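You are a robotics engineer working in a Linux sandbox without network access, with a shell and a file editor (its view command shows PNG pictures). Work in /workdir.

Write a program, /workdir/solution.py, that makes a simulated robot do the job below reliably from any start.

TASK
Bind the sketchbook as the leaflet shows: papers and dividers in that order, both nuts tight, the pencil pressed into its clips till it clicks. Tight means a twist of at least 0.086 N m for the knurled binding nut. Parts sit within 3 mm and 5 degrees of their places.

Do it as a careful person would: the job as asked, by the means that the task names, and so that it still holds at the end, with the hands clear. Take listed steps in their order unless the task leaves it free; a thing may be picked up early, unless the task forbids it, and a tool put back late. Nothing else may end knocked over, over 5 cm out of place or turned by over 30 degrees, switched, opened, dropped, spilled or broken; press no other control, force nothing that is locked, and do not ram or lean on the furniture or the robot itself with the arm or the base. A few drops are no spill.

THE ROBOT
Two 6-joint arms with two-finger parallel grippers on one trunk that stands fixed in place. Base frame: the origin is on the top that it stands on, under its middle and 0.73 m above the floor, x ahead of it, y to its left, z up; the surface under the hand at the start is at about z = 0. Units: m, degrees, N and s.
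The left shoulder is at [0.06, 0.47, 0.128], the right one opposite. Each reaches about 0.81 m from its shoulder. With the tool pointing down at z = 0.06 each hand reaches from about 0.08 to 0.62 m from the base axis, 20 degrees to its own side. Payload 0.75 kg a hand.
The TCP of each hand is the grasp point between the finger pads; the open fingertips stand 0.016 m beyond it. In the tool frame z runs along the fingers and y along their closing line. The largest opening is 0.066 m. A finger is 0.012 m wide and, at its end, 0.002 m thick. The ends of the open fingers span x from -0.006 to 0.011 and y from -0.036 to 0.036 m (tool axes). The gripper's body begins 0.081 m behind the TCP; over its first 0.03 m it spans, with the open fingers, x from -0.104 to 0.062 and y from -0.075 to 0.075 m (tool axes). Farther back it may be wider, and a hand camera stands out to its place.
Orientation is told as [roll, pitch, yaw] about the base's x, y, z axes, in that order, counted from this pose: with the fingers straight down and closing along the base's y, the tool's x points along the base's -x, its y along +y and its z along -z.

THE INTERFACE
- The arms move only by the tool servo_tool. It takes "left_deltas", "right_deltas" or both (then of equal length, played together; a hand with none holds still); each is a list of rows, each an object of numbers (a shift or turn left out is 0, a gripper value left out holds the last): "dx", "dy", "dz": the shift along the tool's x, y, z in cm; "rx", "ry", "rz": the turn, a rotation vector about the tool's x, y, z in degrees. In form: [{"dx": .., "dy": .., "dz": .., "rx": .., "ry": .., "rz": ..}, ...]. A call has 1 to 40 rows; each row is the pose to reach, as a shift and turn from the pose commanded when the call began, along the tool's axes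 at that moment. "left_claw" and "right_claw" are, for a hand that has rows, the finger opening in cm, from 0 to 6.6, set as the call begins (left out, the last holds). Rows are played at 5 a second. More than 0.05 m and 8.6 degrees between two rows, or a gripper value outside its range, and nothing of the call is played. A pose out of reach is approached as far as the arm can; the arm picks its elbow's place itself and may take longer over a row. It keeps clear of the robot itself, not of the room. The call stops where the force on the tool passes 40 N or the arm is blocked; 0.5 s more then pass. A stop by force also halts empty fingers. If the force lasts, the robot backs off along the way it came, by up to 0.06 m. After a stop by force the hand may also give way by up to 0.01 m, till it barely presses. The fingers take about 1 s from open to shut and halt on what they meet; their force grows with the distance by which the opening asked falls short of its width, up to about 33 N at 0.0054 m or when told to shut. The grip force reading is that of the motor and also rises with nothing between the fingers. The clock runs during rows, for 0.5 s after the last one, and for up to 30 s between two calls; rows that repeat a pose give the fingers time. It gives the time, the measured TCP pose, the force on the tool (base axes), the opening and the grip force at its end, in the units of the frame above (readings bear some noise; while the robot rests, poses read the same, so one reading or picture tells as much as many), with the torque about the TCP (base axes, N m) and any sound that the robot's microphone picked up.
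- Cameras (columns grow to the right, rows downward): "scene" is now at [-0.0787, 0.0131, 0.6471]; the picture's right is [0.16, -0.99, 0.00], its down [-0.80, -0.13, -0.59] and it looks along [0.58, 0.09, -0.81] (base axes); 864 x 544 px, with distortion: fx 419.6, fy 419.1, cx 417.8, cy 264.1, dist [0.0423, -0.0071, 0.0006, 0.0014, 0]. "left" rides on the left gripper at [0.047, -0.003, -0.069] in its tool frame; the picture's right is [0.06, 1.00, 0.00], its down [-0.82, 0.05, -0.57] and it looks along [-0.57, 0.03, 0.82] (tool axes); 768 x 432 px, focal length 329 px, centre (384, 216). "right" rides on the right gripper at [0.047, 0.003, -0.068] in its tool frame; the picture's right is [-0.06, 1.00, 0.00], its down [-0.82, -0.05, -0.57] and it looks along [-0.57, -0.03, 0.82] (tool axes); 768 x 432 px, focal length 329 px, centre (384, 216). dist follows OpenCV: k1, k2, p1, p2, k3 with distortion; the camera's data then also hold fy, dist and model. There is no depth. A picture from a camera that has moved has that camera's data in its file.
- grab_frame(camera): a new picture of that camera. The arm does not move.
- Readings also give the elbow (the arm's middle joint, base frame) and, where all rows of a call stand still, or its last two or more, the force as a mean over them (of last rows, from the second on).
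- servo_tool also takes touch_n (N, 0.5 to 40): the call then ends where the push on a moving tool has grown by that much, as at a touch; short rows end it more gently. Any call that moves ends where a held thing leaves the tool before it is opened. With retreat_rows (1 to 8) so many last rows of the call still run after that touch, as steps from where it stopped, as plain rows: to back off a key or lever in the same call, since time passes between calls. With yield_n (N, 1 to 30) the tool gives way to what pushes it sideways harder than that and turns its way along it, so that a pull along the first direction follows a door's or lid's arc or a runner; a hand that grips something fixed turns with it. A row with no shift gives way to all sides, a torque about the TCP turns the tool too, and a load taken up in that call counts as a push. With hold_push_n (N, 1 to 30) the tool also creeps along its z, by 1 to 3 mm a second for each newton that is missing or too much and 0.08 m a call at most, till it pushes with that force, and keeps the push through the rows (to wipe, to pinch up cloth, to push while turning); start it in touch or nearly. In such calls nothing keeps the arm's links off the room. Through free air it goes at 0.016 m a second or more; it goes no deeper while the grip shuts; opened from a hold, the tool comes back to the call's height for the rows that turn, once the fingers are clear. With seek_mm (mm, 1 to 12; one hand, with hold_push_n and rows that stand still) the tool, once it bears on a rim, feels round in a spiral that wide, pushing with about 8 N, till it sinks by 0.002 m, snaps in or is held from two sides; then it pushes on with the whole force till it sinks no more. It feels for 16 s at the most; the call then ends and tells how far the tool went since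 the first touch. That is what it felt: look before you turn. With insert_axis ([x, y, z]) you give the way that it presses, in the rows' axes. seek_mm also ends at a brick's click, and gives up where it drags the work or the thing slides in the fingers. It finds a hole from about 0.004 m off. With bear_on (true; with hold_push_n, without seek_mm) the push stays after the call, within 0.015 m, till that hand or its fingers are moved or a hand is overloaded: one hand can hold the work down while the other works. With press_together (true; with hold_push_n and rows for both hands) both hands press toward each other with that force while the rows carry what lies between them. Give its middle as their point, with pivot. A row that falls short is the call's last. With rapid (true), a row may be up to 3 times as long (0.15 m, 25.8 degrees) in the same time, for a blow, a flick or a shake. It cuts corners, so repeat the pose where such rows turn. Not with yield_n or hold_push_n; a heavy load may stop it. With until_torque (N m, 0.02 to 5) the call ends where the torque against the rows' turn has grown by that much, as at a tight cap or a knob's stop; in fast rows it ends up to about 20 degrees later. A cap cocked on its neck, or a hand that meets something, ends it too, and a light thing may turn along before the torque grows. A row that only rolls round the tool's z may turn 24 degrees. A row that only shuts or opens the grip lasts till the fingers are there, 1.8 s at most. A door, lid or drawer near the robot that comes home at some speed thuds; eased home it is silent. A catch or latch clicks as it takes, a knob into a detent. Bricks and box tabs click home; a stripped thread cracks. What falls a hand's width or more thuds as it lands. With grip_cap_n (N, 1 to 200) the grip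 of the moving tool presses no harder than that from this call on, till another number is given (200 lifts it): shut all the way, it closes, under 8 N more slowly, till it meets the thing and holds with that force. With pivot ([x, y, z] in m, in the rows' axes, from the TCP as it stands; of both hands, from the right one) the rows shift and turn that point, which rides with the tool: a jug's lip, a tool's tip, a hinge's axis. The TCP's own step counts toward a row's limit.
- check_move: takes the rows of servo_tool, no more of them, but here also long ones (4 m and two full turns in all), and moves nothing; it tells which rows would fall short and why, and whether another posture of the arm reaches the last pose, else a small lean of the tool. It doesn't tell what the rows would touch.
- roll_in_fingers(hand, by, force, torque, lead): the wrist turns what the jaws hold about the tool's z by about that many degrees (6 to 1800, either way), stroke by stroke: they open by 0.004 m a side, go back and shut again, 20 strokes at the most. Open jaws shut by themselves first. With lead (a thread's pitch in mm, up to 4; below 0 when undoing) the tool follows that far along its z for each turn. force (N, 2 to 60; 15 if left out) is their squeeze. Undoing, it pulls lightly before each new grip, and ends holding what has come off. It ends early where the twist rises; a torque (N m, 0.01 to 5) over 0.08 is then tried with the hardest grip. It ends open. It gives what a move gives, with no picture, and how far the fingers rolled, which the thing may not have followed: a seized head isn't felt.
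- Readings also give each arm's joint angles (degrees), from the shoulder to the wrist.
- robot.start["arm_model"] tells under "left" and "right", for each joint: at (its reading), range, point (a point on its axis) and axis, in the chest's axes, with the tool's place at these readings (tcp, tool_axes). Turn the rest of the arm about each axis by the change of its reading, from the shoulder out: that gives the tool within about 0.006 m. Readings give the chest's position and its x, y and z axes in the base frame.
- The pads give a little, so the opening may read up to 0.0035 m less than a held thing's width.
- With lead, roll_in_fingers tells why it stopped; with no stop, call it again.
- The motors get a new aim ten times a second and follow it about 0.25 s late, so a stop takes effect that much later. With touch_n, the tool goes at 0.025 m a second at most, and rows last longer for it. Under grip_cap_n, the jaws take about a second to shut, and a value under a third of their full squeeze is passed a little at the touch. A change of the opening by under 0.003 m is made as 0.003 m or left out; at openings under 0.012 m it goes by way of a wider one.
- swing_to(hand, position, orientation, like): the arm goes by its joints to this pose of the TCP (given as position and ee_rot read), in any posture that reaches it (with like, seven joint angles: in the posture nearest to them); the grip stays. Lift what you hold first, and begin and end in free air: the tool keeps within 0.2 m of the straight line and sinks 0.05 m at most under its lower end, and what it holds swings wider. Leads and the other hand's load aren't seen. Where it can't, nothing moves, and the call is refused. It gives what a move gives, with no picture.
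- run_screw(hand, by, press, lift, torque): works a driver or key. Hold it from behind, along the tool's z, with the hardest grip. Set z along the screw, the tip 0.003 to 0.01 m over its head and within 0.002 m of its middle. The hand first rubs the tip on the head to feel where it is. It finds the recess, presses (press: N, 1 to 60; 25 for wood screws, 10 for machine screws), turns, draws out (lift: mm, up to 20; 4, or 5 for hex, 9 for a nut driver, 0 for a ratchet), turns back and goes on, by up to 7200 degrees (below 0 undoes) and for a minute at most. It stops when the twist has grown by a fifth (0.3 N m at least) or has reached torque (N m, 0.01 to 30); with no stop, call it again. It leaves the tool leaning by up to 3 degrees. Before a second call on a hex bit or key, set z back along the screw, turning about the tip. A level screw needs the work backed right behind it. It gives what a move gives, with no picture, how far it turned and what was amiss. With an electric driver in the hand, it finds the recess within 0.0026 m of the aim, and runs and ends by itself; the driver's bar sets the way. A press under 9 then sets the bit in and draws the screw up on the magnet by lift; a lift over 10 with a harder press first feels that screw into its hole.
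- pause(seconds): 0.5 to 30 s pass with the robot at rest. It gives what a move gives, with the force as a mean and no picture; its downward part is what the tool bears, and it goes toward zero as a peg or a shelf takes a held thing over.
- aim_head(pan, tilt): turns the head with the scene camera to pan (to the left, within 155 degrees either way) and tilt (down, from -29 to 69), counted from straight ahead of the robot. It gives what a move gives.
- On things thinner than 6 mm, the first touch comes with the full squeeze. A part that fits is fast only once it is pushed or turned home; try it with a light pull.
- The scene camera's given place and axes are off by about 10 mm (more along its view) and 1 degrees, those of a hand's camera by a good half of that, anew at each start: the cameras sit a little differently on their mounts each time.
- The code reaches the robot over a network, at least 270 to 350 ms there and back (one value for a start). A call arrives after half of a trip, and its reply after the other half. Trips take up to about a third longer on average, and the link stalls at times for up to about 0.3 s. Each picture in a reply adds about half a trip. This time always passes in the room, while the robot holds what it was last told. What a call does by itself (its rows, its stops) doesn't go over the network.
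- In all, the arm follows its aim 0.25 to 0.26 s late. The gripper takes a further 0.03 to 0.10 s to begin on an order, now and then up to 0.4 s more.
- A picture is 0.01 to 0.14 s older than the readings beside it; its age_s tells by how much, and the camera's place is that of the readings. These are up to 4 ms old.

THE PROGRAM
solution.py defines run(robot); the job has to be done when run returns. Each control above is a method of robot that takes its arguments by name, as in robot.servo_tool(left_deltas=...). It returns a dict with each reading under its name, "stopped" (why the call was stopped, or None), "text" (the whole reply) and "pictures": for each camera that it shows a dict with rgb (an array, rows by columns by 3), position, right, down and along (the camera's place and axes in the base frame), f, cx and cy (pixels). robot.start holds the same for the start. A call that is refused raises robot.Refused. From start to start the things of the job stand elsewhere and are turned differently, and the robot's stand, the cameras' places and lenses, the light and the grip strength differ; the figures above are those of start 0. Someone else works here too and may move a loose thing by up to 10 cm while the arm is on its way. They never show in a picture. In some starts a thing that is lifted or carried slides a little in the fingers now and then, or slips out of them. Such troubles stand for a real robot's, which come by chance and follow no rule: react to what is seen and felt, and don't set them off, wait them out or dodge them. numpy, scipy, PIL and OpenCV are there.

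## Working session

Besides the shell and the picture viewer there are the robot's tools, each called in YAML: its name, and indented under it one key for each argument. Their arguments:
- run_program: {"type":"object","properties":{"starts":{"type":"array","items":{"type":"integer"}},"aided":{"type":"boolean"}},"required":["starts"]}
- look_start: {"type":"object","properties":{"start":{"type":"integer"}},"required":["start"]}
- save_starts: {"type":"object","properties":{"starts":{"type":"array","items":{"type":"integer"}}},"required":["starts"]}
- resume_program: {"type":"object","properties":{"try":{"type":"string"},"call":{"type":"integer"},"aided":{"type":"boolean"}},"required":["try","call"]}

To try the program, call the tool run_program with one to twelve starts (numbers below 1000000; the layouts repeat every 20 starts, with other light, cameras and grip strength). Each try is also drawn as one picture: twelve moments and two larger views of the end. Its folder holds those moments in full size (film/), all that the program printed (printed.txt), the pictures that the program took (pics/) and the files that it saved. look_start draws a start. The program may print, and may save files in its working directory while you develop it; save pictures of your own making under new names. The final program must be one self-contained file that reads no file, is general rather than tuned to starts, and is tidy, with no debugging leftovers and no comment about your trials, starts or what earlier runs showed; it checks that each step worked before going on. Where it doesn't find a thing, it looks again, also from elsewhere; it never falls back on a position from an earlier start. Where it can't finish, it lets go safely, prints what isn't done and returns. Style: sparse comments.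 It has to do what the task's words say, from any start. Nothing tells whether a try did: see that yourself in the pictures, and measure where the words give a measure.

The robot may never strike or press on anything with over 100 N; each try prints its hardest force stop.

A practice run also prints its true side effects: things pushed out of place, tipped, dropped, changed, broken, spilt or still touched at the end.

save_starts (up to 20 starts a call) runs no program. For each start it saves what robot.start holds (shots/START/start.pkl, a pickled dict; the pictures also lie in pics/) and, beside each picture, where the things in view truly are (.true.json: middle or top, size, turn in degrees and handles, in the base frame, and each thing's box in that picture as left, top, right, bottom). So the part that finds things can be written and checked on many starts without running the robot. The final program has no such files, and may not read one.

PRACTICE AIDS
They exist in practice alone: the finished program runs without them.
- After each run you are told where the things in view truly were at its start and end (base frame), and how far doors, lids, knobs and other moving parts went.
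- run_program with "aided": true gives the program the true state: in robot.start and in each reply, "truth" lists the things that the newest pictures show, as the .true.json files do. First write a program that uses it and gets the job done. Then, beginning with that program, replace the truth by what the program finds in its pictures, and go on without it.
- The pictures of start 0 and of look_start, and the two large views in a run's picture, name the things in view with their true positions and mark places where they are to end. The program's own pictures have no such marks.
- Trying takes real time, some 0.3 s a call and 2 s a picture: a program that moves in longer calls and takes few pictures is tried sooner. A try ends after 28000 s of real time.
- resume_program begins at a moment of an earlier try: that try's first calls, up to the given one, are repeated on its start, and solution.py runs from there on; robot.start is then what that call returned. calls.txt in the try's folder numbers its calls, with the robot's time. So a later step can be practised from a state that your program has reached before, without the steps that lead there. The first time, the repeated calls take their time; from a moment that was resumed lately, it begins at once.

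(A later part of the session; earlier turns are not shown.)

```bash
cd /workdir && ls && ls src dev && wc -l src/*.py && cat dev/build.sh && cat dev/x6.py && ls runs | tail -15
```

```text
dev
pics
runs
shots
solution.py
src
start0
v
dev:
a1.py
a2.py
a3.py
arm1.py
base0.py
build.sh
col.py
dbg.py
e1.py
e2.py
e3.py
e4.py
e5.py
e6.py
ed.py
fing.py
k1.py
k2.py
k3.py
k4.py
kin0.py
last.sh
lib.py
mont.py
mounts.pkl
res.py
show.py
show2.py
src_040
t1.py
t10.py
t11.py
t12.py
t13.py
t14.py
t15.py
t16.py
t17.py
t18.py
t19.py
t2.py
t20.py
t21.py
t22.py
t23.py
t3.py
t4.py
t5.py
t6.py
t7.py
t8.py
t9.py
tr.py
tr2.py
x1.py
x2.py
x3.py
x4.py
x5.py
x6.py
x7.py
x8.py
x9.py

src:
a_geom.py
b_view.py
c_parts.py
c_small.py
d_arm.py
e_job.py
f_leaves.py
g_nuts.py
h_pencil.py
z_main.py
  102 src/a_geom.py
  248 src/b_view.py
  130 src/c_parts.py
  140 src/c_small.py
  310 src/d_arm.py
  240 src/e_job.py
  159 src/f_leaves.py
  359 src/g_nuts.py
  131 src/h_pencil.py
   40 src/z_main.py
 1859 total
cd /workdir; cat src/*.py dev/dbg.py $1 > solution.py; python -c "import ast;ast.parse(open('solution.py').read())"
def steps(bench,_s=steps):
    s=_s(bench); return s[:1]+s[8:10]
def work(bench,todo):
    for k,(name,step) in enumerate(todo):
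        for attempt in range(3):
            try: step(attempt>0); mark(bench,name); break
            except (Trouble,bench.robot.Refused) as t: print(f'{name}: {t}'); bench.let_go()
        else: return todo[k:]
    return []
038_start1
039_start11
039_start6
040_start12
040_start13
040_start15
040_start16
040_start17
040_start27
040_start28
040_start30
040_start31
040_start34
040_start38
040_start39
```

```bash
cd /workdir && cat src/g_nuts.py
```

```text
TURNING_PLACE = np.array([0.12, 0.2, 0])
TIPS = np.array([[10, 0, 17], [-4, 0, 16]]) * MM
NUT_OPENING, WIDE_OPENING = 33 * MM, 42 * MM
LABEL = box(66 * MM, 20 * MM, 35 * MM, 37 * MM) + EY * 3 * MM
# Where a hand looks for nuts: the side, y and a row of x.
LANES = [(0, 0.2, (0.14, 0.25, 0.36, 0.45)), (0, 0.03, (0.14, 0.25, 0.36)), (0, 0.37, (0.25, 0.36, 0.45)),
         (1, -0.2, (0.14, 0.25, 0.36, 0.45))]


class NutFitting:
    """Finds a nut, stands it upright if need be, and slides it over the plain end of a post."""

    def __init__(self, bench, post):
        self.bench, self.book, self.post = bench, bench.book, post
        self.arm, self.held, self.tried = None, None, False

    def __call__(self, again):
        if again:
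            self.bench.square_book(self.bench.left)
            if self.tried and self.sits():
                return
        nut, views = self.search()
        for _ in range(6):
            yaw, lean = self.choose_grip(nut, views)
            self.take(nut, yaw, lean)
            if lean == 0 and tilt_of(nut) < 10 * DEG:
                self.slide_on()
                return check(self.sits(), 'the nut does not sit on its post')
            nut, views = self.inspect(self.turn(lean, wrap(self.tilt_in(nut, yaw))))
            check(nut is not None, 'the nut rolled away')
        raise Trouble('the nut does not stand upright')

    def look(self):
        """A picture without the posts and the label's letters, which look too much like nuts."""
        view = self.arm.look()
        for part in [LABEL] + [post + box(24 * MM, 24 * MM, 36 * MM, 58 * MM) for post in POSTS]:
            if np.all(apply(inv(view.pose) @ self.book.pose, part)[:, 2] > 0.02):
                view.hide(apply(self.book.pose, part))
        return view

    def search(self):
        bench, refuted = self.bench, []

        def allowed(p):
            return 0.04 < p[0] < bench.leaflet + 0.06 and abs(p[1]) < 0.55
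        for side, y, xs in LANES:
            arm, sightings = bench.arms[side], []
            self.arm = arm
            for x in xs:
                bench.travel(arm, hand_down([x, y, 0.18], 0))
                view = self.look()
                sightings += [(score - 0.15 * self.book.covers(T[:3, 3], 15 * MM), T) for score, T in find_nuts(view, allowed)]
                keep('scan', view)  #D
            log('sightings', *[fmt(s) + fmt(T[:3, 3] * 1e3) for s, T in sorted(sightings, key=lambda m: -m[0])[:8]])  #D
            fresh = 0
            for score, pose in sorted(sightings, key=lambda match: -match[0]):
                if score > 0.18 and fresh < 5 and all(norm((pose[:3, 3] - p)[:2]) > 15 * MM for p in refuted):
                    nut, views = self.inspect(pose[:3, 3])
                    if nut is not None:
                        return nut, views
                    fresh, refuted = fresh + 1, refuted + [pose[:3, 3]]
        raise Trouble('no nut is in sight')

    def inspect(self, near):
        """Looks closely from several sides; gives the pose of the nut near this point, or None, and the pictures."""
        bench, arm, views, score, nut = self.bench, self.arm, [], 0, None
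        floors = (0, BOARD) + (self.book.height - 4 * MM,) * bool(self.book.covers(near, 10 * MM))
        for yaw in np.array([-90, 0, -180, 90]) * arm.sign * DEG:
            goal = hand_down([*near[:2], CRUISE], yaw)
            if bench.fits(arm, goal, max(bench.leaflet - 10 * MM, near[0] + 10 * MM)):
                bench.travel(arm, goal)
                views.append(self.look())
                score, nut = match_nut(views, near, 22 * MM if len(views) == 1 else 14 * MM, floors=floors)
                log('  inspect', score, nut[:3, 3] * 1e3, tilt_of(nut) / DEG, np.arctan2(nut[1, 2], nut[0, 2]) / DEG)  #D
                keep('inspect', views[-1], T=nut, shape='nut_edges')  #D
                near = nut[:3, 3]
                if score < 0.15 or (len(views) > 1 and not 0.22 < score < 0.45):
                    break
        if score < 0.33 + 0.12 * self.book.covers(near, 5 * MM):
            return None, views
        return nut if 10 * DEG < tilt_of(nut) < 170 * DEG else right_way_up(views, nut), views

    @staticmethod
    def tilt_in(nut, yaw):
        """The nut's tilt, signed as the lean of a hand at this yaw."""
        axis = rot(-EZ * yaw) @ nut[:3, 2]
        return np.arctan2(axis[0] + 1e-6, axis[2])

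    @staticmethod
    def grip_pose(nut, yaw, lean):
        tool = backed(hand_down(nut[:3, 3], yaw, lean), TIP - 6 * MM)
        short = lowest(nut, NUT_EDGES[:, :3]) + 0.5 * MM - lowest(tool, TIPS)
        return backed(tool, np.clip(short / np.cos(lean), 0, 2.5 * MM))

    def choose_grip(self, nut, views):
        """The yaw and lean at which the fingers have room and that leave the least to turn."""
        bench, arm, tilt = self.bench, self.arm, tilt_of(nut)
        across = 10 * DEG < tilt < 170 * DEG
        yaws = np.arctan2(nut[1, 2], nut[0, 2]) + np.array([0, np.pi]) if across else np.arange(-180, 180, 15) * DEG
        grips = [(yaw, lean * DEG) for yaw in yaws for lean in (0, -6, 6, -12, 12, -25, 25)]
        if tilt > 170 * DEG and norm((nut[:3, 3] - self.turning_place())[:2]) < 25 * MM:
            grips.append((self.turning_yaw(35 * DEG), 35 * DEG))
        fingers = np.array([[x + 2 * MM + x * up * 45, side * (NUT_OPENING / 2 + y + 0.3 * up * (y > 0)), TIP - up]
                            for x in (-7 * MM, 0, 7 * MM) for y in (-2 * MM, 5 * MM) for side in (1, -1)
                            for up in np.arange(0, 30, 4) * MM])

        def cost(grip):
            tool = self.grip_pose(nut, *grip)
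            leaflet = max(bench.leaflet - 5 * MM, nut[0, 3] + 10 * MM)
            if not all(bench.fits(arm, backed(tool, d), leaflet) for d in (0, 0.03)):
                return np.inf
            left_over = abs(self.tilt_in(nut, grip[0]) - grip[1])
            if tilt > 170 * DEG:
                left_over = -DEG * 90 if grip[1] > 30 * DEG else abs(grip[1])
            return 10 * blocked(views, apply(tool, fingers)).mean() + 2 * left_over + 0.05 * abs(arm.solve(tool)[5])
        costs = [cost(grip) for grip in grips]
        log('  grip', np.array(grips[np.argmin(costs)]) / DEG, min(costs), blocked(views, apply(self.grip_pose(nut, *grips[np.argmin(costs)]), fingers)).mean())  #D
        check(min(costs) < np.inf, 'the nut is out of reach')
        return grips[np.argmin(costs)]

    def take(self, nut, yaw, lean):
        arm = self.arm
        self.bench.travel(arm, backed(self.grip_pose(nut, yaw, lean), 0.028))
        view = arm.look()
        shifts = np.mgrid[-20:21, -20:21, 0:1].T[0] * 0.4 * MM
        scores = nut_scores(view, nut, shifts)
        guess = shifted(nut, shifts[np.unravel_index(np.argmax(scores), scores.shape)])
        found = fit(view, nut_edges, guess, spread(2, 0.5, 0.3, 5), (4, 2.5, 2))
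        log('  take', scores.max(), found.share, gap(nut, found.pose) * U6)  #D
        keep('take', view, T=found.pose, shape='nut_edges')  #D
        check(scores.max() > 0.2, 'the nut is not where it was')
        nut = shifted(nut, (found.pose[:3, 3] - nut[:3, 3]) * [1, 1, 0])
        goal = self.grip_pose(nut, yaw, lean)
        arm.grip(NUT_OPENING)
        arm.move(backed(goal, 12 * MM), pace=0.01)
        arm.land(goal, tolerance=0.5 * MM, short=0.5 * MM, above=3 * MM if lean else 6 * MM)
        log('  at', arm.miss(goal) * U6)  #D
        self.held = inv(arm.tool) @ nut
        self.held[1, 3] = 0
        arm.seize(2 * NUT_RADIUS, 200, 'nut')
        arm.move(backed(arm.tool, 0.035), pace=0.012)

    def turning_place(self):
        return TURNING_PLACE * [1, self.arm.sign, 1]

    def turning_yaw(self, lean):
        """The yaw at which a hand with this lean has its body over the bare strip of table in front of the robot."""
        yaws = self.arm.sign * np.array([65, 45, 25]) * DEG + np.pi * (lean > 0)
        place = self.turning_place() + EZ * TIP
        return next((yaw for yaw in yaws if self.bench.fits(self.arm, hand_down(place, yaw, lean), np.inf)), yaws[-1])

    def turn(self, lean, tilt):
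        """Sets the nut down with the hand leaning the other way, so that it ends nearer to upright; gives the place."""
        arm, place = self.arm, self.turning_place()
        after = np.clip(lean - tilt, -40 * DEG, 35 * DEG)
        if abs(wrap(tilt + after - lean)) > 110 * DEG:
            after = lean
        tool = hand_down([0, 0, 0], self.turning_yaw(after), after)
        low = min(lowest(tool @ self.held, NUT_EDGES[:, :3]), lowest(tool, TIPS))
        goal = shifted(tool, place - (tool @ self.held)[:3, 3] * [1, 1, 0] + EZ * (0.5 * MM - low))
        self.bench.travel(arm, shifted(goal, EZ * 0.02))
        arm.land(goal, tolerance=3 * MM)
        log('  turned', lean / DEG, after / DEG, tilt / DEG, arm.miss(goal) * U6)  #D
        keep('turn', arm.look(), T=arm.tool @ self.held, shape='nut_edges')  #D
        arm.release(NUT_OPENING - 4 * MM)
        keep('turn', arm.look())  #D
        arm.grip(OPEN)
        arm.move(backed(arm.tool, 0.04), pace=0.012)
        return place + EZ * NUT_FOOT

    def see_held(self):
        arm, view = self.arm, self.arm.look()
        guesses = [arm.tool @ nudged(self.held, np.r_[0, 0, 0, EY * lean * DEG]) for lean in (0, -20, 20)]
        found = fit_nut(view, guesses, spread(2, 0.7, 8, 0.01))
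        log('  nut held', found.share, (inv(arm.tool) @ found.pose)[:3, 3] * 1e3, tilt_of(found.pose) / DEG, relief(view, found.pose))  #D
        keep('nut held', view, T=found.pose, shape='lambda e: NUT_FACE')  #D
        check(abs(arm.opening - 2 * NUT_RADIUS) < 3 * MM and found.share > 0.4, 'the nut is not in the fingers')
        check(relief(view, found.pose) < 0.09, 'the nut is upside down')
        view.hide(apply(found.pose, NUT_EDGES[:, :3]))
        self.held = inv(arm.tool) @ found.pose
        return view

    def over(self, z, aside=0.0):
        """The tool's pose that has the nut upright, with its foot this far over the top of the post."""
        book, arm = self.book, self.arm
        hand = hand_down([0, 0, 0], yaw_of(book.pose) + np.pi * (arm.sign < 0))
        axis = (hand @ self.held)[:3, 2]
        if axis[2] < np.cos(6 * DEG):
            hand = frame([0, 0, 0], rot(np.cross(axis, EZ))) @ hand
        foot = apply(book.pose, POSTS[self.post] + [aside * arm.sign, 0, POST_TOP + z])
        return shifted(hand, foot - apply(hand @ self.held, -EZ * NUT_FOOT))

    def miss(self):
        return apply(inv(self.book.pose) @ self.arm.tool @ self.held, -EZ * NUT_FOOT) - POSTS[self.post] - EZ * POST_TOP

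    def slide_on(self):
        """Sets the nut on the post and feels for the bore. Once it has sunk to the thread it can't be lifted off."""
        arm, book = self.arm, self.book
        self.bench.travel(arm, self.over(10 * MM, 10 * MM), 0.09)
        for _ in range(4):
            arm.move(self.over(8 * MM, 10 * MM), pace=0.01)
            self.bench.see_posts(self.see_held(), [self.post])
            foot = apply(self.held, -EZ * NUT_FOOT)
            arm.move(self.over(6 * MM), pace=0.01)
            arm.line_up(self.over(0), foot, 0.4 * MM, (2.5 * MM, 8 * MM), 6)
            source, arm.source, self.tried = arm.source, None, True
            arm.sink(apply(self.over(-5.5 * MM), foot)[2], foot)
            log('  sunk', self.miss() * 1e3)  #D
            if self.miss()[2] > -4.5 * MM:
                arm.wiggle()
                log('  wiggled', self.miss() * 1e3)  #D
            if self.miss()[2] > -3 * MM:
                arm.seek()
                log('  sought', self.miss() * 1e3, arm.reply['stopped'])  #D
            if self.miss()[2] < -3 * MM:
                break
            arm.move(raised(arm.tool, 0.085), pace=0.01)
            arm.source = source
            arm.resync()
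            book.pose = level(book.pose, 0)
        else:
            raise Trouble('the nut does not go onto its post')
        arm.release(NUT_OPENING)
        arm.move(raised(arm.tool, 0.1), pace=0.015)
        arm.resync()
        arm.grip(OPEN)
        book.pose = level(book.pose, 0)

    def sits(self):
        """Looks whether the nut is on its post; if so the book notes it."""
        arm, book = self.arm, self.book
        at = apply(book.pose, POSTS[self.post] + EZ * (POST_TOP + 3 * MM))
        self.bench.travel(arm, hand_down(at + EZ * 0.037, yaw_of(book.pose) + np.pi * (arm.sign < 0)))
        nut = see_nut_on(arm, at, 2)
        sits = nut is not None and norm(nut - at) < 6 * MM
        if sits:
            book.nuts[self.post] = at[2]
        return sits


def see_nut_on(arm, near, doubt):
    """The middle of an upright nut near this point, whose height is known to within doubt millimetres, or None."""
    view = arm.look()
    shifts = np.mgrid[-20:21, -20:21, 0:1].T[0] * 0.45 * MM
    scores = nut_scores(view, frame(near), shifts)
    best = near + shifts[np.unravel_index(np.argmax(scores), scores.shape)]
    guesses = [frame(p + EZ * z * doubt * MM) for p in (best, near) for z in (0, -1, 1)]
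    found = fit_nut(view, guesses, spread(3, doubt, 0.5, 0.01))
    log('  nut on', scores.max(), found.share, found.pose[:3, 3] * 1e3)  #D
    keep('nut on', view, T=found.pose, shape='lambda e: NUT_FACE')  #D
    return found.pose[:3, 3] if scores.max() > 0.3 and found.share > 0.55 else None


PITCH = 0.8 * MM
TIGHT = 0.086
# A nut that is set on its post spins freely for more turns than these.
FREE_TURNS = 5.7


class Screwing:
    """Spins a nut down in long strokes, and tightens it while the other hand keeps the book from turning along."""

    def __init__(self, bench, post):
        self.bench, self.book, self.post = bench, bench.book, post
        self.arm, self.holder = bench.arms[post], bench.arms[1 - post]
        self.free, self.twists = FREE_TURNS * 2 * np.pi, []

    def grip_pose(self, nut, clear, ahead):
        """The fingertips clear the strip by so much, and the nut lies so far ahead of the wrist's axis."""
        return frame([*nut[:2], self.book.height + clear + TIP], self.arm.tool[:3, :3]) @ frame(-EX * ahead)

    def straddle(self, roll, clear, ahead=0.0):
        """Comes down round the nut with the last joint at this angle."""
        arm, book = self.arm, self.book
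        near = apply(book.pose, POSTS[self.post] + EZ * book.nuts[self.post])
        q = arm.solve(hand_down([*near[:2], 0.095], yaw_of(book.pose) + np.pi * (arm.sign < 0)))
        check(q is not None, 'the nut is out of reach')
        above = arm.fk(np.r_[q[:5], roll] + arm.errors[:6])
        if norm(arm.miss(above)[:2]) > 0.08:
            arm.move(shifted(above, EY * arm.sign * 0.08))
        arm.move(above)
        arm.swing(arm.q)
        arm.grip(WIDE_OPENING)
        nut = see_nut_on(arm, near, 0.7)
        check(nut is not None, 'the nut is not on its post')
        arm.land(self.grip_pose(nut, clear, ahead), tolerance=MM)

    def centre(self, clear, ahead=0.0):
        """Looks at the nut between the open fingers and brings the hand back to it; gives its height."""
        arm = self.arm
        nut = see_nut_on(arm, np.r_[arm.tool[:2, 3], self.book.nuts[self.post]], 1)
        check(nut is not None, 'the nut is not between the fingers')
        goal = self.grip_pose(nut, clear, ahead)
        log('    off', arm.miss(goal)[:3] * 1e3)  #D
        if norm(arm.miss(goal)[:3]) > 1.6 * MM:
            arm.move(goal, pace=0.005)
        return nut[2]

    def stroke(self, end, pace, push):
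        arm = self.arm
        twist = arm.roll(end, 0, pace, push)
        log('    spun', twist, arm.opening * 1e3, arm.tool[:3, 3] * 1e3, truth('knurl', 'back'))  #D
        check(abs(arm.opening - 2 * NUT_RADIUS) < 3 * MM, 'the fingers lost the nut')
        return twist

    def run_down(self, again):
        """Bears lightly on the nut, so that the hand follows the thread and the book stays on the table."""
        arm, clear = self.arm, 5.5 * MM
        end = arm.clockwise * (arm.limits[5, 1] - 4 * DEG)
        self.bench.square_book(arm)
        self.bench.park(self.holder)
        self.straddle(arm.q[5], clear)
        while self.free > DEG:
            sweep = min(self.free, 2 * abs(end))
            arm.roll(end - arm.clockwise * sweep, WIDE_OPENING)
            self.centre(clear)
            self.free -= sweep
            self.book.nuts[self.post] -= PITCH * sweep / (2 * np.pi)
            self.stroke(end, 23 * DEG, 11)
        arm.grip(WIDE_OPENING)
        arm.move(raised(arm.tool, 0.1), pace=0.015)
        arm.roll(0, OPEN)

    def hold_book(self):
        """Comes round the far end of the book, leaning away from the other hand."""
        holder = self.holder
        self.bench.square_book(holder, 7 * DEG)
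        end = turned(self.book.pose, holder.sign > 0)
        goal = backed(end @ hand_down([70 * MM, 0, 22 * MM], 0, 30 * DEG), TIP)
        holder.move(raised(holder.tool, 0.1), shifted(goal, EZ * 0.07))
        holder.move(shifted(goal, EZ * 0.03), goal, pace=0.012)
        log('  holder', holder.miss(goal) * U6)  #D
        check(norm(holder.miss(goal)[:3]) < 8 * MM, 'the fingers did not pass round the book')

    def tighten(self, again):
        """Turns till three strokes have taken the twist that counts as tight, beyond what the wrist takes idly."""
        arm, holder, clear, ahead = self.arm, self.holder, 3 * MM, 2 * MM
        away_from_holder, seated, idle = arm.limits[5, 1] - 62 * DEG, self.book.height + NUT_FOOT, []
        self.hold_book()
        self.straddle(away_from_holder, clear, ahead)
        while len(self.twists) < 3:
            check(len(idle) < 12, 'the nut does not come tight')
            start, end = away_from_holder + arm.clockwise * np.array([-1, 1]) * (30 if self.twists else 54) * DEG
            idle.append(arm.roll(start, WIDE_OPENING, 10 * DEG))
            if len(idle) == 1:
                holder.grip(0, 20)
                check(abs(holder.opening - WIDTH) < 4 * MM, 'the fingers missed the book')
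            down = self.centre(clear, ahead) < seated + 2 * MM
            twist = self.stroke(end, 10 * DEG, 0) - np.median(idle)
            log('    net', twist, idle[-1], down)  #D
            if twist > TIGHT and down:
                self.twists.append(twist)
        print(f'the {arm.side} nut took a twist of {max(self.twists):.2f} N m')
        arm.grip(WIDE_OPENING)
        holder.grip(OPEN)
        arm.move(raised(arm.tool, 0.1), pace=0.015)
        holder.move(backed(holder.tool, 0.06), pace=0.02)
```

run_program:
  starts: [8,15,28,10,30,19,39,1,7,27,14,18]

```text
start 8: the program ran to its end; ended at 430 s after 186 calls; force stops 0; side effects: none; picture: runs/041_start8/film.png
truly, at the start (base frame, m): back cover middle [0.369, -0.055, 0.025], turned -5.0 degrees; white paper block middle [0.332, 0.205, 0.03], turned -89.0 degrees; red divider card middle [0.327, -0.335, 0.027], turned -68.0 degrees; brown paper block middle [0.419, 0.206, 0.03], turned -89.0 degrees; yellow divider card middle [0.247, -0.368, 0.027], turned -68.0 degrees; black paper block middle [0.245, 0.204, 0.03], turned -89.0 degrees; front cover middle [0.408, -0.303, 0.033], turned -68.0 degrees; walnut spine strip middle [0.282, -0.22, 0.028], turned 22.0 degrees; knurled binding nut middle [0.234, 0.079, 0.025], turned -89.0 degrees; knurled binding nut middle [0.293, 0.023, 0.007], turned -77.0 degrees; orange pocket pencil middle [0.394, 0.081, 0.029], turned 1.0 degrees; paper parts board middle [0.338, 0.175, 0.016], turned -89.0 degrees; cover parts board middle [0.322, -0.306, 0.016], turned -68.0 degrees; leaflet middle [0.617, -0.021, 0.133], turned -90.0 degrees
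truly, at the end (base frame, m): back cover middle [0.151, 0.028, 0.025], turned -92.0 degrees; white paper block middle [0.332, 0.205, 0.03], turned -89.0 degrees; red divider card middle [0.327, -0.335, 0.027], turned -68.0 degrees; brown paper block middle [0.419, 0.206, 0.03], turned -89.0 degrees; yellow divider card middle [0.247, -0.368, 0.027], turned -68.0 degrees; black paper block middle [0.245, 0.204, 0.03], turned -89.0 degrees; front cover middle [0.408, -0.303, 0.033], turned -68.0 degrees; walnut spine strip middle [0.282, -0.22, 0.028], turned 22.0 degrees; knurled binding nut middle [0.172, 0.082, 0.051], turned -122.0 degrees; knurled binding nut middle [0.169, -0.028, 0.051], turned 2.0 degrees; orange pocket pencil middle [0.394, 0.081, 0.029], turned 1.0 degrees; cover parts board middle [0.322, -0.306, 0.016], turned -68.0 degrees; paper parts board middle [0.338, 0.175, 0.016], turned -89.0 degrees
the sketchbook is bound

start 15: the program ran to its end; ended at 409 s after 182 calls; force stops 0; side effects: none; picture: runs/041_start15/film.png
truly, at the start (base frame, m): back cover middle [0.311, 0.02, 0.025], turned -65.0 degrees; white paper block middle [0.332, 0.297, 0.03], turned -95.0 degrees; red divider card middle [0.327, -0.242, 0.027], turned -93.0 degrees; brown paper block middle [0.419, 0.29, 0.03], turned -95.0 degrees; yellow divider card middle [0.24, -0.237, 0.027], turned -93.0 degrees; black paper block middle [0.245, 0.304, 0.03], turned -95.0 degrees; front cover middle [0.414, -0.247, 0.033], turned -93.0 degrees; walnut spine strip middle [0.335, -0.118, 0.028], turned -3.0 degrees; knurled binding nut middle [0.223, 0.181, 0.025], turned -95.0 degrees; knurled binding nut middle [0.402, 0.106, 0.007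], turned -139.0 degrees; orange pocket pencil middle [0.383, 0.168, 0.029], turned -5.0 degrees; cover parts board middle [0.335, -0.213, 0.016], turned -93.0 degrees; paper parts board middle [0.336, 0.267, 0.016], turned -95.0 degrees; leaflet middle [0.605, 0.059, 0.133], turned -87.0 degrees
truly, at the end (base frame, m): back cover middle [0.239, 0.038, 0.025], turned -89.0 degrees; white paper block middle [0.332, 0.297, 0.03], turned -95.0 degrees; red divider card middle [0.327, -0.242, 0.027], turned -93.0 degrees; brown paper block middle [0.419, 0.29, 0.03], turned -95.0 degrees; yellow divider card middle [0.24, -0.237, 0.027], turned -93.0 degrees; black paper block middle [0.245, 0.304, 0.03], turned -95.0 degrees; front cover middle [0.414, -0.247, 0.033], turned -93.0 degrees; walnut spine strip middle [0.335, -0.118, 0.028], turned -3.0 degrees; knurled binding nut middle [0.258, 0.093, 0.051], turned -127.0 degrees; knurled binding nut middle [0.26, -0.017, 0.051], turned 141.0 degrees; orange pocket pencil middle [0.382, 0.168, 0.029], turned -5.0 degrees; paper parts board middle [0.335, 0.267, 0.016], turned -95.0 degrees; cover parts board middle [0.335, -0.213, 0.016], turned -93.0 degrees
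the sketchbook is bound

start 28: the program ran to its end; ended at 430 s after 181 calls; force stops 0; side effects: none; picture: runs/041_start28/film.png
truly, at the start (base frame, m): back cover middle [0.369, -0.055, 0.025], turned -5.0 degrees; white paper block middle [0.332, 0.205, 0.03], turned -89.0 degrees; red divider card middle [0.327, -0.335, 0.027], turned -68.0 degrees; brown paper block middle [0.419, 0.206, 0.03], turned -89.0 degrees; yellow divider card middle [0.247, -0.368, 0.027], turned -68.0 degrees; black paper block middle [0.245, 0.204, 0.03], turned -89.0 degrees; front cover middle [0.408, -0.303, 0.033], turned -68.0 degrees; walnut spine strip middle [0.282, -0.22, 0.028], turned 22.0 degrees; knurled binding nut middle [0.234, 0.079, 0.025], turned -89.0 degrees; knurled binding nut middle [0.293, 0.023, 0.007], turned -77.0 degrees; orange pocket pencil middle [0.394, 0.081, 0.029], turned 1.0 degrees; cover parts board middle [0.322, -0.306, 0.016], turned -68.0 degrees; paper parts board middle [0.338, 0.175, 0.016], turned -89.0 degrees; leaflet middle [0.617, -0.021, 0.133], turned -90.0 degrees
truly, at the end (base frame, m): back cover middle [0.152, 0.03, 0.025], turned -90.0 degrees; white paper block middle [0.332, 0.205, 0.03], turned -89.0 degrees; red divider card middle [0.327, -0.335, 0.027], turned -68.0 degrees; brown paper block middle [0.419, 0.206, 0.03], turned -89.0 degrees; yellow divider card middle [0.247, -0.368, 0.027], turned -68.0 degrees; black paper block middle [0.245, 0.204, 0.03], turned -89.0 degrees; front cover middle [0.408, -0.303, 0.033], turned -68.0 degrees; walnut spine strip middle [0.282, -0.22, 0.028], turned 22.0 degrees; knurled binding nut middle [0.171, 0.085, 0.051], turned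 -120.0 degrees; knurled binding nut middle [0.172, -0.025, 0.051], turned -14.0 degrees; orange pocket pencil middle [0.394, 0.081, 0.029], turned 1.0 degrees; cover parts board middle [0.322, -0.306, 0.016], turned -68.0 degrees; paper parts board middle [0.338, 0.175, 0.016], turned -89.0 degrees
the sketchbook is bound

start 10: the program ran to its end; ended at 442 s after 182 calls; force stops 0; side effects: none; picture: runs/041_start10/film.png
truly, at the start (base frame, m): back cover middle [0.283, 0.085, 0.025], turned -55.0 degrees; white paper block middle [0.301, 0.351, 0.03], turned -93.0 degrees; red divider card middle [0.277, -0.212, 0.027], turned -63.0 degrees; brown paper block middle [0.388, 0.346, 0.03], turned -93.0 degrees; yellow divider card middle [0.2, -0.251, 0.027], turned -63.0 degrees; black paper block middle [0.214, 0.356, 0.03], turned -93.0 degrees; front cover middle [0.355, -0.173, 0.033], turned -63.0 degrees; walnut spine strip middle [0.222, -0.101, 0.028], turned 27.0 degrees; knurled binding nut middle [0.102, 0.231, 0.007], turned -128.0 degrees; knurled binding nut middle [0.248, 0.196, 0.01], turned 87.0 degrees; orange pocket pencil middle [0.355, 0.222, 0.029], turned -3.0 degrees; cover parts board middle [0.27, -0.183, 0.016], turned -63.0 degrees; leaflet middle [0.568, 0.092, 0.133], turned -90.0 degrees; paper parts board middle [0.305, 0.32, 0.016], turned -93.0 degrees
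truly, at the end (base frame, m): back cover middle [0.209, 0.053, 0.025], turned -91.0 degrees; white paper block middle [0.301, 0.351, 0.03], turned -93.0 degrees; red divider card middle [0.277, -0.212, 0.027], turned -63.0 degrees; brown paper block middle [0.388, 0.346, 0.03], turned -93.0 degrees; yellow divider card middle [0.2, -0.251, 0.027], turned -63.0 degrees; black paper block middle [0.214, 0.356, 0.03], turned -93.0 degrees; front cover middle [0.355, -0.173, 0.033], turned -63.0 degrees; walnut spine strip middle [0.222, -0.101, 0.028], turned 27.0 degrees; knurled binding nut middle [0.229, 0.107, 0.051], turned -141.0 degrees; knurled binding nut middle [0.227, -0.003, 0.051], turned -132.0 degrees; orange pocket pencil middle [0.355, 0.222, 0.029], turned -3.0 degrees; paper parts board middle [0.305, 0.32, 0.016], turned -93.0 degrees; cover parts board middle [0.27, -0.183, 0.016], turned -63.0 degrees
the sketchbook is bound

start 30: the program ran to its end; ended at 408 s after 182 calls; force stops 0; side effects: none; picture: runs/041_start30/film.png
truly, at the start (base frame, m): back cover middle [0.283, 0.085, 0.025], turned -55.0 degrees; white paper block middle [0.301, 0.351, 0.03], turned -93.0 degrees; red divider card middle [0.277, -0.212, 0.027], turned -63.0 degrees; brown paper block middle [0.388, 0.346, 0.03], turned -93.0 degrees; yellow divider card middle [0.2, -0.251, 0.027], turned -63.0 degrees; black paper block middle [0.214, 0.356, 0.03], turned -93.0 degrees; front cover middle [0.356, -0.173, 0.033], turned -63.0 degrees; walnut spine strip middle [0.222, -0.1, 0.028], turned 27.0 degrees; knurled binding nut middle [0.102, 0.231, 0.007], turned -128.0 degrees; knurled binding nut middle [0.247, 0.197,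 0.01], turned 87.0 degrees; orange pocket pencil middle [0.355, 0.223, 0.029], turned -3.0 degrees; cover parts board middle [0.27, -0.183, 0.016], turned -63.0 degrees; leaflet middle [0.568, 0.092, 0.133], turned -90.0 degrees; paper parts board middle [0.305, 0.321, 0.016], turned -93.0 degrees
truly, at the end (base frame, m): back cover middle [0.208, 0.048, 0.025], turned -89.0 degrees; white paper block middle [0.301, 0.351, 0.03], turned -93.0 degrees; red divider card middle [0.277, -0.212, 0.027], turned -63.0 degrees; brown paper block middle [0.388, 0.346, 0.03], turned -93.0 degrees; yellow divider card middle [0.2, -0.251, 0.027], turned -63.0 degrees; black paper block middle [0.214, 0.356, 0.03], turned -93.0 degrees; front cover middle [0.356, -0.173, 0.033], turned -63.0 degrees; walnut spine strip middle [0.222, -0.1, 0.028], turned 27.0 degrees; knurled binding nut middle [0.227, 0.103, 0.051], turned -143.0 degrees; knurled binding nut middle [0.229, -0.007, 0.051], turned -126.0 degrees; orange pocket pencil middle [0.355, 0.223, 0.029], turned -3.0 degrees; paper parts board middle [0.305, 0.321, 0.016], turned -93.0 degrees; cover parts board middle [0.27, -0.183, 0.016], turned -63.0 degrees
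the sketchbook is bound

start 19: the program ran to its end; ended at 414 s after 173 calls; force stops 0; side effects: none; picture: runs/041_start19/film.png
truly, at the start (base frame, m): back cover middle [0.259, -0.005, 0.025], turned -45.0 degrees; white paper block middle [0.303, 0.284, 0.03], turned -87.0 degrees; red divider card middle [0.284, -0.288, 0.027], turned -86.0 degrees; brown paper block middle [0.39, 0.289, 0.03], turned -87.0 degrees; yellow divider card middle [0.197, -0.294, 0.027], turned -86.0 degrees; black paper block middle [0.216, 0.279, 0.03], turned -87.0 degrees; front cover middle [0.371, -0.283, 0.033], turned -86.0 degrees; walnut spine strip middle [0.276, -0.164, 0.028], turned 4.0 degrees; knurled binding nut middle [0.105, 0.128, 0.007], turned -121.0 degrees; knurled binding nut middle [0.44, 0.133, 0.009], turned -151.0 degrees; orange pocket pencil middle [0.371, 0.163, 0.029], turned 3.0 degrees; leaflet middle [0.569, -0.01, 0.133], turned -90.0 degrees; paper parts board middle [0.311, 0.254, 0.016], turned -87.0 degrees; cover parts board middle [0.288, -0.259, 0.016], turned -86.0 degrees
truly, at the end (base frame, m): back cover middle [0.22, 0.025, 0.025], turned -92.0 degrees; white paper block middle [0.301, 0.286, 0.03], turned -86.0 degrees; red divider card middle [0.284, -0.288, 0.027], turned -86.0 degrees; brown paper block middle [0.387, 0.292, 0.03], turned -86.0 degrees; yellow divider card middle [0.197, -0.294, 0.027], turned -86.0 degrees; black paper block middle [0.214, 0.281, 0.03], turned -86.0 degrees; front cover middle [0.371, -0.283, 0.033], turned -86.0 degrees; walnut spine strip middle [0.276, -0.164, 0.028], turned 4.0 degrees; knurled binding nut middle [0.241, 0.079, 0.051], turned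 -138.0 degrees; knurled binding nut middle [0.237, -0.031, 0.051], turned -50.0 degrees; orange pocket pencil middle [0.369, 0.166, 0.029], turned 4.0 degrees; cover parts board middle [0.288, -0.259, 0.016], turned -86.0 degrees; paper parts board middle [0.309, 0.257, 0.016], turned -86.0 degrees
the sketchbook is bound

start 39: the program ran to its end; ended at 504 s after 191 calls; force stops 0; side effects: none; picture: runs/041_start39/film.png
truly, at the start (base frame, m): back cover middle [0.259, -0.005, 0.025], turned -45.0 degrees; white paper block middle [0.303, 0.284, 0.03], turned -87.0 degrees; red divider card middle [0.284, -0.288, 0.027], turned -86.0 degrees; brown paper block middle [0.39, 0.289, 0.03], turned -87.0 degrees; yellow divider card middle [0.197, -0.294, 0.027], turned -86.0 degrees; black paper block middle [0.216, 0.279, 0.03], turned -87.0 degrees; front cover middle [0.371, -0.283, 0.033], turned -86.0 degrees; walnut spine strip middle [0.276, -0.164, 0.028], turned 4.0 degrees; knurled binding nut middle [0.105, 0.128, 0.007], turned -121.0 degrees; knurled binding nut middle [0.44, 0.133, 0.009], turned -151.0 degrees; orange pocket pencil middle [0.371, 0.163, 0.029], turned 3.0 degrees; cover parts board middle [0.288, -0.259, 0.016], turned -86.0 degrees; leaflet middle [0.569, -0.01, 0.133], turned -90.0 degrees; paper parts board middle [0.311, 0.254, 0.016], turned -87.0 degrees
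truly, at the end (base frame, m): back cover middle [0.223, 0.02, 0.025], turned -90.0 degrees; white paper block middle [0.297, 0.29, 0.03], turned -86.0 degrees; red divider card middle [0.284, -0.288, 0.027], turned -86.0 degrees; brown paper block middle [0.384, 0.296, 0.03], turned -86.0 degrees; yellow divider card middle [0.197, -0.294, 0.027], turned -86.0 degrees; black paper block middle [0.211, 0.284, 0.03], turned -86.0 degrees; front cover middle [0.371, -0.283, 0.033], turned -86.0 degrees; walnut spine strip middle [0.276, -0.164, 0.028], turned 4.0 degrees; knurled binding nut middle [0.243, 0.075, 0.051], turned -134.0 degrees; knurled binding nut middle [0.243, -0.035, 0.051], turned -21.0 degrees; orange pocket pencil middle [0.367, 0.17, 0.029], turned 4.0 degrees; cover parts board middle [0.288, -0.259, 0.016], turned -86.0 degrees; paper parts board middle [0.305, 0.261, 0.016], turned -86.0 degrees
the sketchbook is bound

start 1: the program ran to its end; ended at 401 s after 167 calls; force stops 0; side effects: none; picture: runs/041_start1/film.png
truly, at the start (base frame, m): back cover middle [0.324, 0.071, 0.025], turned -86.0 degrees; white paper block middle [0.342, 0.359, 0.03], turned -92.0 degrees; red divider card middle [0.361, -0.192, 0.027], turned -87.0 degrees; brown paper block middle [0.429, 0.355, 0.03], turned -92.0 degrees; yellow divider card middle [0.274, -0.196, 0.027], turned -87.0 degrees; black paper block middle [0.255, 0.362, 0.03], turned -92.0 degrees; front cover middle [0.448, -0.189, 0.033], turned -87.0 degrees; walnut spine strip middle [0.356, -0.068, 0.028], turned 3.0 degrees; knurled binding nut middle [0.238, 0.238, 0.025], turned -92.0 degrees; knurled binding nut middle [0.426, 0.196, 0.009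], turned 52.0 degrees; orange pocket pencil middle [0.398, 0.232, 0.029], turned -2.0 degrees; cover parts board middle [0.366, -0.163, 0.016], turned -87.0 degrees; paper parts board middle [0.347, 0.329, 0.016], turned -92.0 degrees; leaflet middle [0.619, 0.09, 0.133], turned -90.0 degrees
truly, at the end (base frame, m): back cover middle [0.203, 0.064, 0.025], turned -90.0 degrees; white paper block middle [0.342, 0.359, 0.03], turned -92.0 degrees; red divider card middle [0.361, -0.192, 0.027], turned -87.0 degrees; brown paper block middle [0.429, 0.355, 0.03], turned -92.0 degrees; yellow divider card middle [0.274, -0.196, 0.027], turned -87.0 degrees; black paper block middle [0.255, 0.362, 0.03], turned -92.0 degrees; front cover middle [0.448, -0.189, 0.033], turned -87.0 degrees; walnut spine strip middle [0.356, -0.068, 0.028], turned 3.0 degrees; knurled binding nut middle [0.223, 0.12, 0.051], turned -123.0 degrees; knurled binding nut middle [0.223, 0.01, 0.051], turned -174.0 degrees; orange pocket pencil middle [0.398, 0.232, 0.029], turned -2.0 degrees; paper parts board middle [0.347, 0.329, 0.016], turned -92.0 degrees; cover parts board middle [0.366, -0.163, 0.016], turned -87.0 degrees
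the sketchbook is bound

start 7: the program ran to its end; ended at 513 s after 194 calls; force stops 0; side effects: none; picture: runs/041_start7/film.png
truly, at the start (base frame, m): back cover middle [0.311, -0.056, 0.025], turned -109.0 degrees; white paper block middle [0.344, 0.205, 0.03], turned -90.0 degrees; red divider card middle [0.339, -0.322, 0.027], turned -90.0 degrees; brown paper block middle [0.431, 0.205, 0.03], turned -90.0 degrees; yellow divider card middle [0.252, -0.321, 0.027], turned -90.0 degrees; black paper block middle [0.257, 0.205, 0.03], turned -90.0 degrees; front cover middle [0.426, -0.324, 0.033], turned -90.0 degrees; walnut spine strip middle [0.341, -0.198, 0.028], turned 0.0 degrees; knurled binding nut middle [0.194, 0.082, 0.007], turned -29.0 degrees; knurled binding nut middle [0.501, 0.111, 0.007], turned 154.0 degrees; orange pocket pencil middle [0.405, 0.08, 0.029], turned 0.0 degrees; cover parts board middle [0.346, -0.293, 0.016], turned -90.0 degrees; paper parts board middle [0.35, 0.175, 0.016], turned -90.0 degrees
truly, at the end (base frame, m): back cover middle [0.133, 0.03, 0.025], turned -91.0 degrees; white paper block middle [0.344, 0.205, 0.03], turned -90.0 degrees; red divider card middle [0.339, -0.322, 0.027], turned -90.0 degrees; brown paper block middle [0.431, 0.205, 0.03], turned -90.0 degrees; yellow divider card middle [0.252, -0.321, 0.027], turned -90.0 degrees; black paper block middle [0.257, 0.205, 0.03], turned -90.0 degrees; front cover middle [0.426, -0.324, 0.033], turned -90.0 degrees; walnut spine strip middle [0.341, -0.198, 0.028], turned 0.0 degrees; knurled binding nut middle [0.151, -0.025, 0.051], turned -90.0 degrees; knurled binding nut middle [0.153, 0.085, 0.051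], turned -156.0 degrees; orange pocket pencil middle [0.405, 0.08, 0.029], turned 0.0 degrees; cover parts board middle [0.346, -0.293, 0.016], turned -90.0 degrees; paper parts board middle [0.35, 0.175, 0.016], turned -90.0 degrees
the sketchbook is bound

start 27: the program ran to its end; ended at 307 s after 134 calls; force stops 0; side effects: none; picture: runs/041_start27/film.png
truly, at the start (base frame, m): back cover middle [0.311, -0.056, 0.025], turned -109.0 degrees; white paper block middle [0.344, 0.205, 0.03], turned -90.0 degrees; red divider card middle [0.339, -0.322, 0.027], turned -90.0 degrees; brown paper block middle [0.431, 0.205, 0.03], turned -90.0 degrees; yellow divider card middle [0.252, -0.321, 0.027], turned -90.0 degrees; black paper block middle [0.257, 0.205, 0.03], turned -90.0 degrees; front cover middle [0.426, -0.324, 0.033], turned -90.0 degrees; walnut spine strip middle [0.341, -0.198, 0.028], turned 0.0 degrees; knurled binding nut middle [0.194, 0.082, 0.007], turned -29.0 degrees; orange pocket pencil middle [0.405, 0.08, 0.029], turned 0.0 degrees; cover parts board middle [0.346, -0.293, 0.016], turned -90.0 degrees; paper parts board middle [0.35, 0.175, 0.016], turned -90.0 degrees
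truly, at the end (base frame, m): back cover middle [0.131, 0.028, 0.025], turned -92.0 degrees; white paper block middle [0.344, 0.205, 0.03], turned -90.0 degrees; red divider card middle [0.339, -0.322, 0.027], turned -90.0 degrees; brown paper block middle [0.431, 0.205, 0.03], turned -90.0 degrees; yellow divider card middle [0.252, -0.321, 0.027], turned -90.0 degrees; black paper block middle [0.257, 0.205, 0.03], turned -90.0 degrees; front cover middle [0.426, -0.324, 0.033], turned -90.0 degrees; walnut spine strip middle [0.341, -0.198, 0.028], turned 0.0 degrees; knurled binding nut middle [0.149, -0.028, 0.051], turned -105.0 degrees; knurled binding nut middle [0.152, 0.082, 0.051], turned -117.0 degrees; orange pocket pencil middle [0.405, 0.08, 0.029], turned 0.0 degrees; cover parts board middle [0.346, -0.293, 0.016], turned -90.0 degrees; paper parts board middle [0.35, 0.175, 0.016], turned -90.0 degrees
the sketchbook is bound

start 14: the program ran to its end; ended at 376 s after 162 calls; force stops 0; side effects: none; picture: runs/041_start14/film.png
truly, at the start (base frame, m): back cover middle [0.325, 0.061, 0.025], turned 177.0 degrees; white paper block middle [0.351, 0.387, 0.03], turned -90.0 degrees; red divider card middle [0.317, -0.2, 0.027], turned -85.0 degrees; brown paper block middle [0.438, 0.387, 0.03], turned -90.0 degrees; yellow divider card middle [0.23, -0.207, 0.027], turned -85.0 degrees; black paper block middle [0.264, 0.387, 0.03], turned -90.0 degrees; front cover middle [0.404, -0.194, 0.033], turned -85.0 degrees; walnut spine strip middle [0.308, -0.076, 0.028], turned 5.0 degrees; knurled binding nut middle [0.192, 0.228, 0.007], turned -164.0 degrees; orange pocket pencil middle [0.412, 0.262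, 0.029], turned 0.0 degrees; cover parts board middle [0.321, -0.171, 0.016], turned -85.0 degrees; paper parts board middle [0.357, 0.357, 0.016], turned -90.0 degrees; leaflet middle [0.615, 0.069, 0.133], turned -90.0 degrees
truly, at the end (base frame, m): back cover middle [0.215, 0.06, 0.025], turned -90.0 degrees; white paper block middle [0.351, 0.387, 0.03], turned -90.0 degrees; red divider card middle [0.317, -0.2, 0.027], turned -85.0 degrees; brown paper block middle [0.438, 0.387, 0.03], turned -90.0 degrees; yellow divider card middle [0.23, -0.207, 0.027], turned -85.0 degrees; black paper block middle [0.264, 0.388, 0.03], turned -90.0 degrees; front cover middle [0.404, -0.194, 0.033], turned -85.0 degrees; walnut spine strip middle [0.308, -0.076, 0.028], turned 5.0 degrees; knurled binding nut middle [0.234, 0.115, 0.051], turned 166.0 degrees; knurled binding nut middle [0.234, 0.005, 0.051], turned 132.0 degrees; orange pocket pencil middle [0.411, 0.262, 0.029], turned 0.0 degrees; paper parts board middle [0.357, 0.357, 0.016], turned -90.0 degrees; cover parts board middle [0.321, -0.171, 0.016], turned -85.0 degrees
the sketchbook is bound

start 18: the program ran to its end; ended at 395 s after 171 calls; force stops 0; side effects: none; picture: runs/041_start18/film.png
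truly, at the start (base frame, m): back cover middle [0.286, 0.023, 0.025], turned 136.0 degrees; white paper block middle [0.311, 0.353, 0.03], turned -93.0 degrees; red divider card middle [0.266, -0.265, 0.027], turned -86.0 degrees; brown paper block middle [0.398, 0.349, 0.03], turned -93.0 degrees; yellow divider card middle [0.179, -0.27, 0.027], turned -86.0 degrees; black paper block middle [0.225, 0.358, 0.03], turned -93.0 degrees; front cover middle [0.353, -0.26, 0.033], turned -86.0 degrees; walnut spine strip middle [0.259, -0.141, 0.028], turned 4.0 degrees; knurled binding nut middle [0.146, 0.186, 0.007], turned 160.0 degrees; knurled binding nut middle [0.469, 0.366, 0.007], turned -67.0 degrees; orange pocket pencil middle [0.366, 0.225, 0.029], turned -3.0 degrees; cover parts board middle [0.27, -0.235, 0.016], turned -86.0 degrees; leaflet middle [0.569, 0.04, 0.133], turned -90.0 degrees; paper parts board middle [0.316, 0.323, 0.016], turned -93.0 degrees
truly, at the end (base frame, m): back cover middle [0.224, 0.025, 0.025], turned -89.0 degrees; white paper block middle [0.31, 0.353, 0.03], turned -93.0 degrees; red divider card middle [0.266, -0.265, 0.027], turned -86.0 degrees; brown paper block middle [0.397, 0.349, 0.03], turned -93.0 degrees; yellow divider card middle [0.179, -0.27, 0.027], turned -86.0 degrees; black paper block middle [0.224, 0.357, 0.03], turned -93.0 degrees; front cover middle [0.353, -0.26, 0.033], turned -86.0 degrees; walnut spine strip middle [0.259, -0.141, 0.028], turned 4.0 degrees; knurled binding nut middle [0.243, 0.08, 0.051], turned 142.0 degrees; knurled binding nut middle [0.245, -0.03, 0.051], turned -9.0 degrees; orange pocket pencil middle [0.365, 0.226, 0.029], turned -3.0 degrees; paper parts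 board middle [0.315, 0.323, 0.016], turned -93.0 degrees; cover parts board middle [0.27, -0.235, 0.016], turned -86.0 degrees
the sketchbook is bound
```

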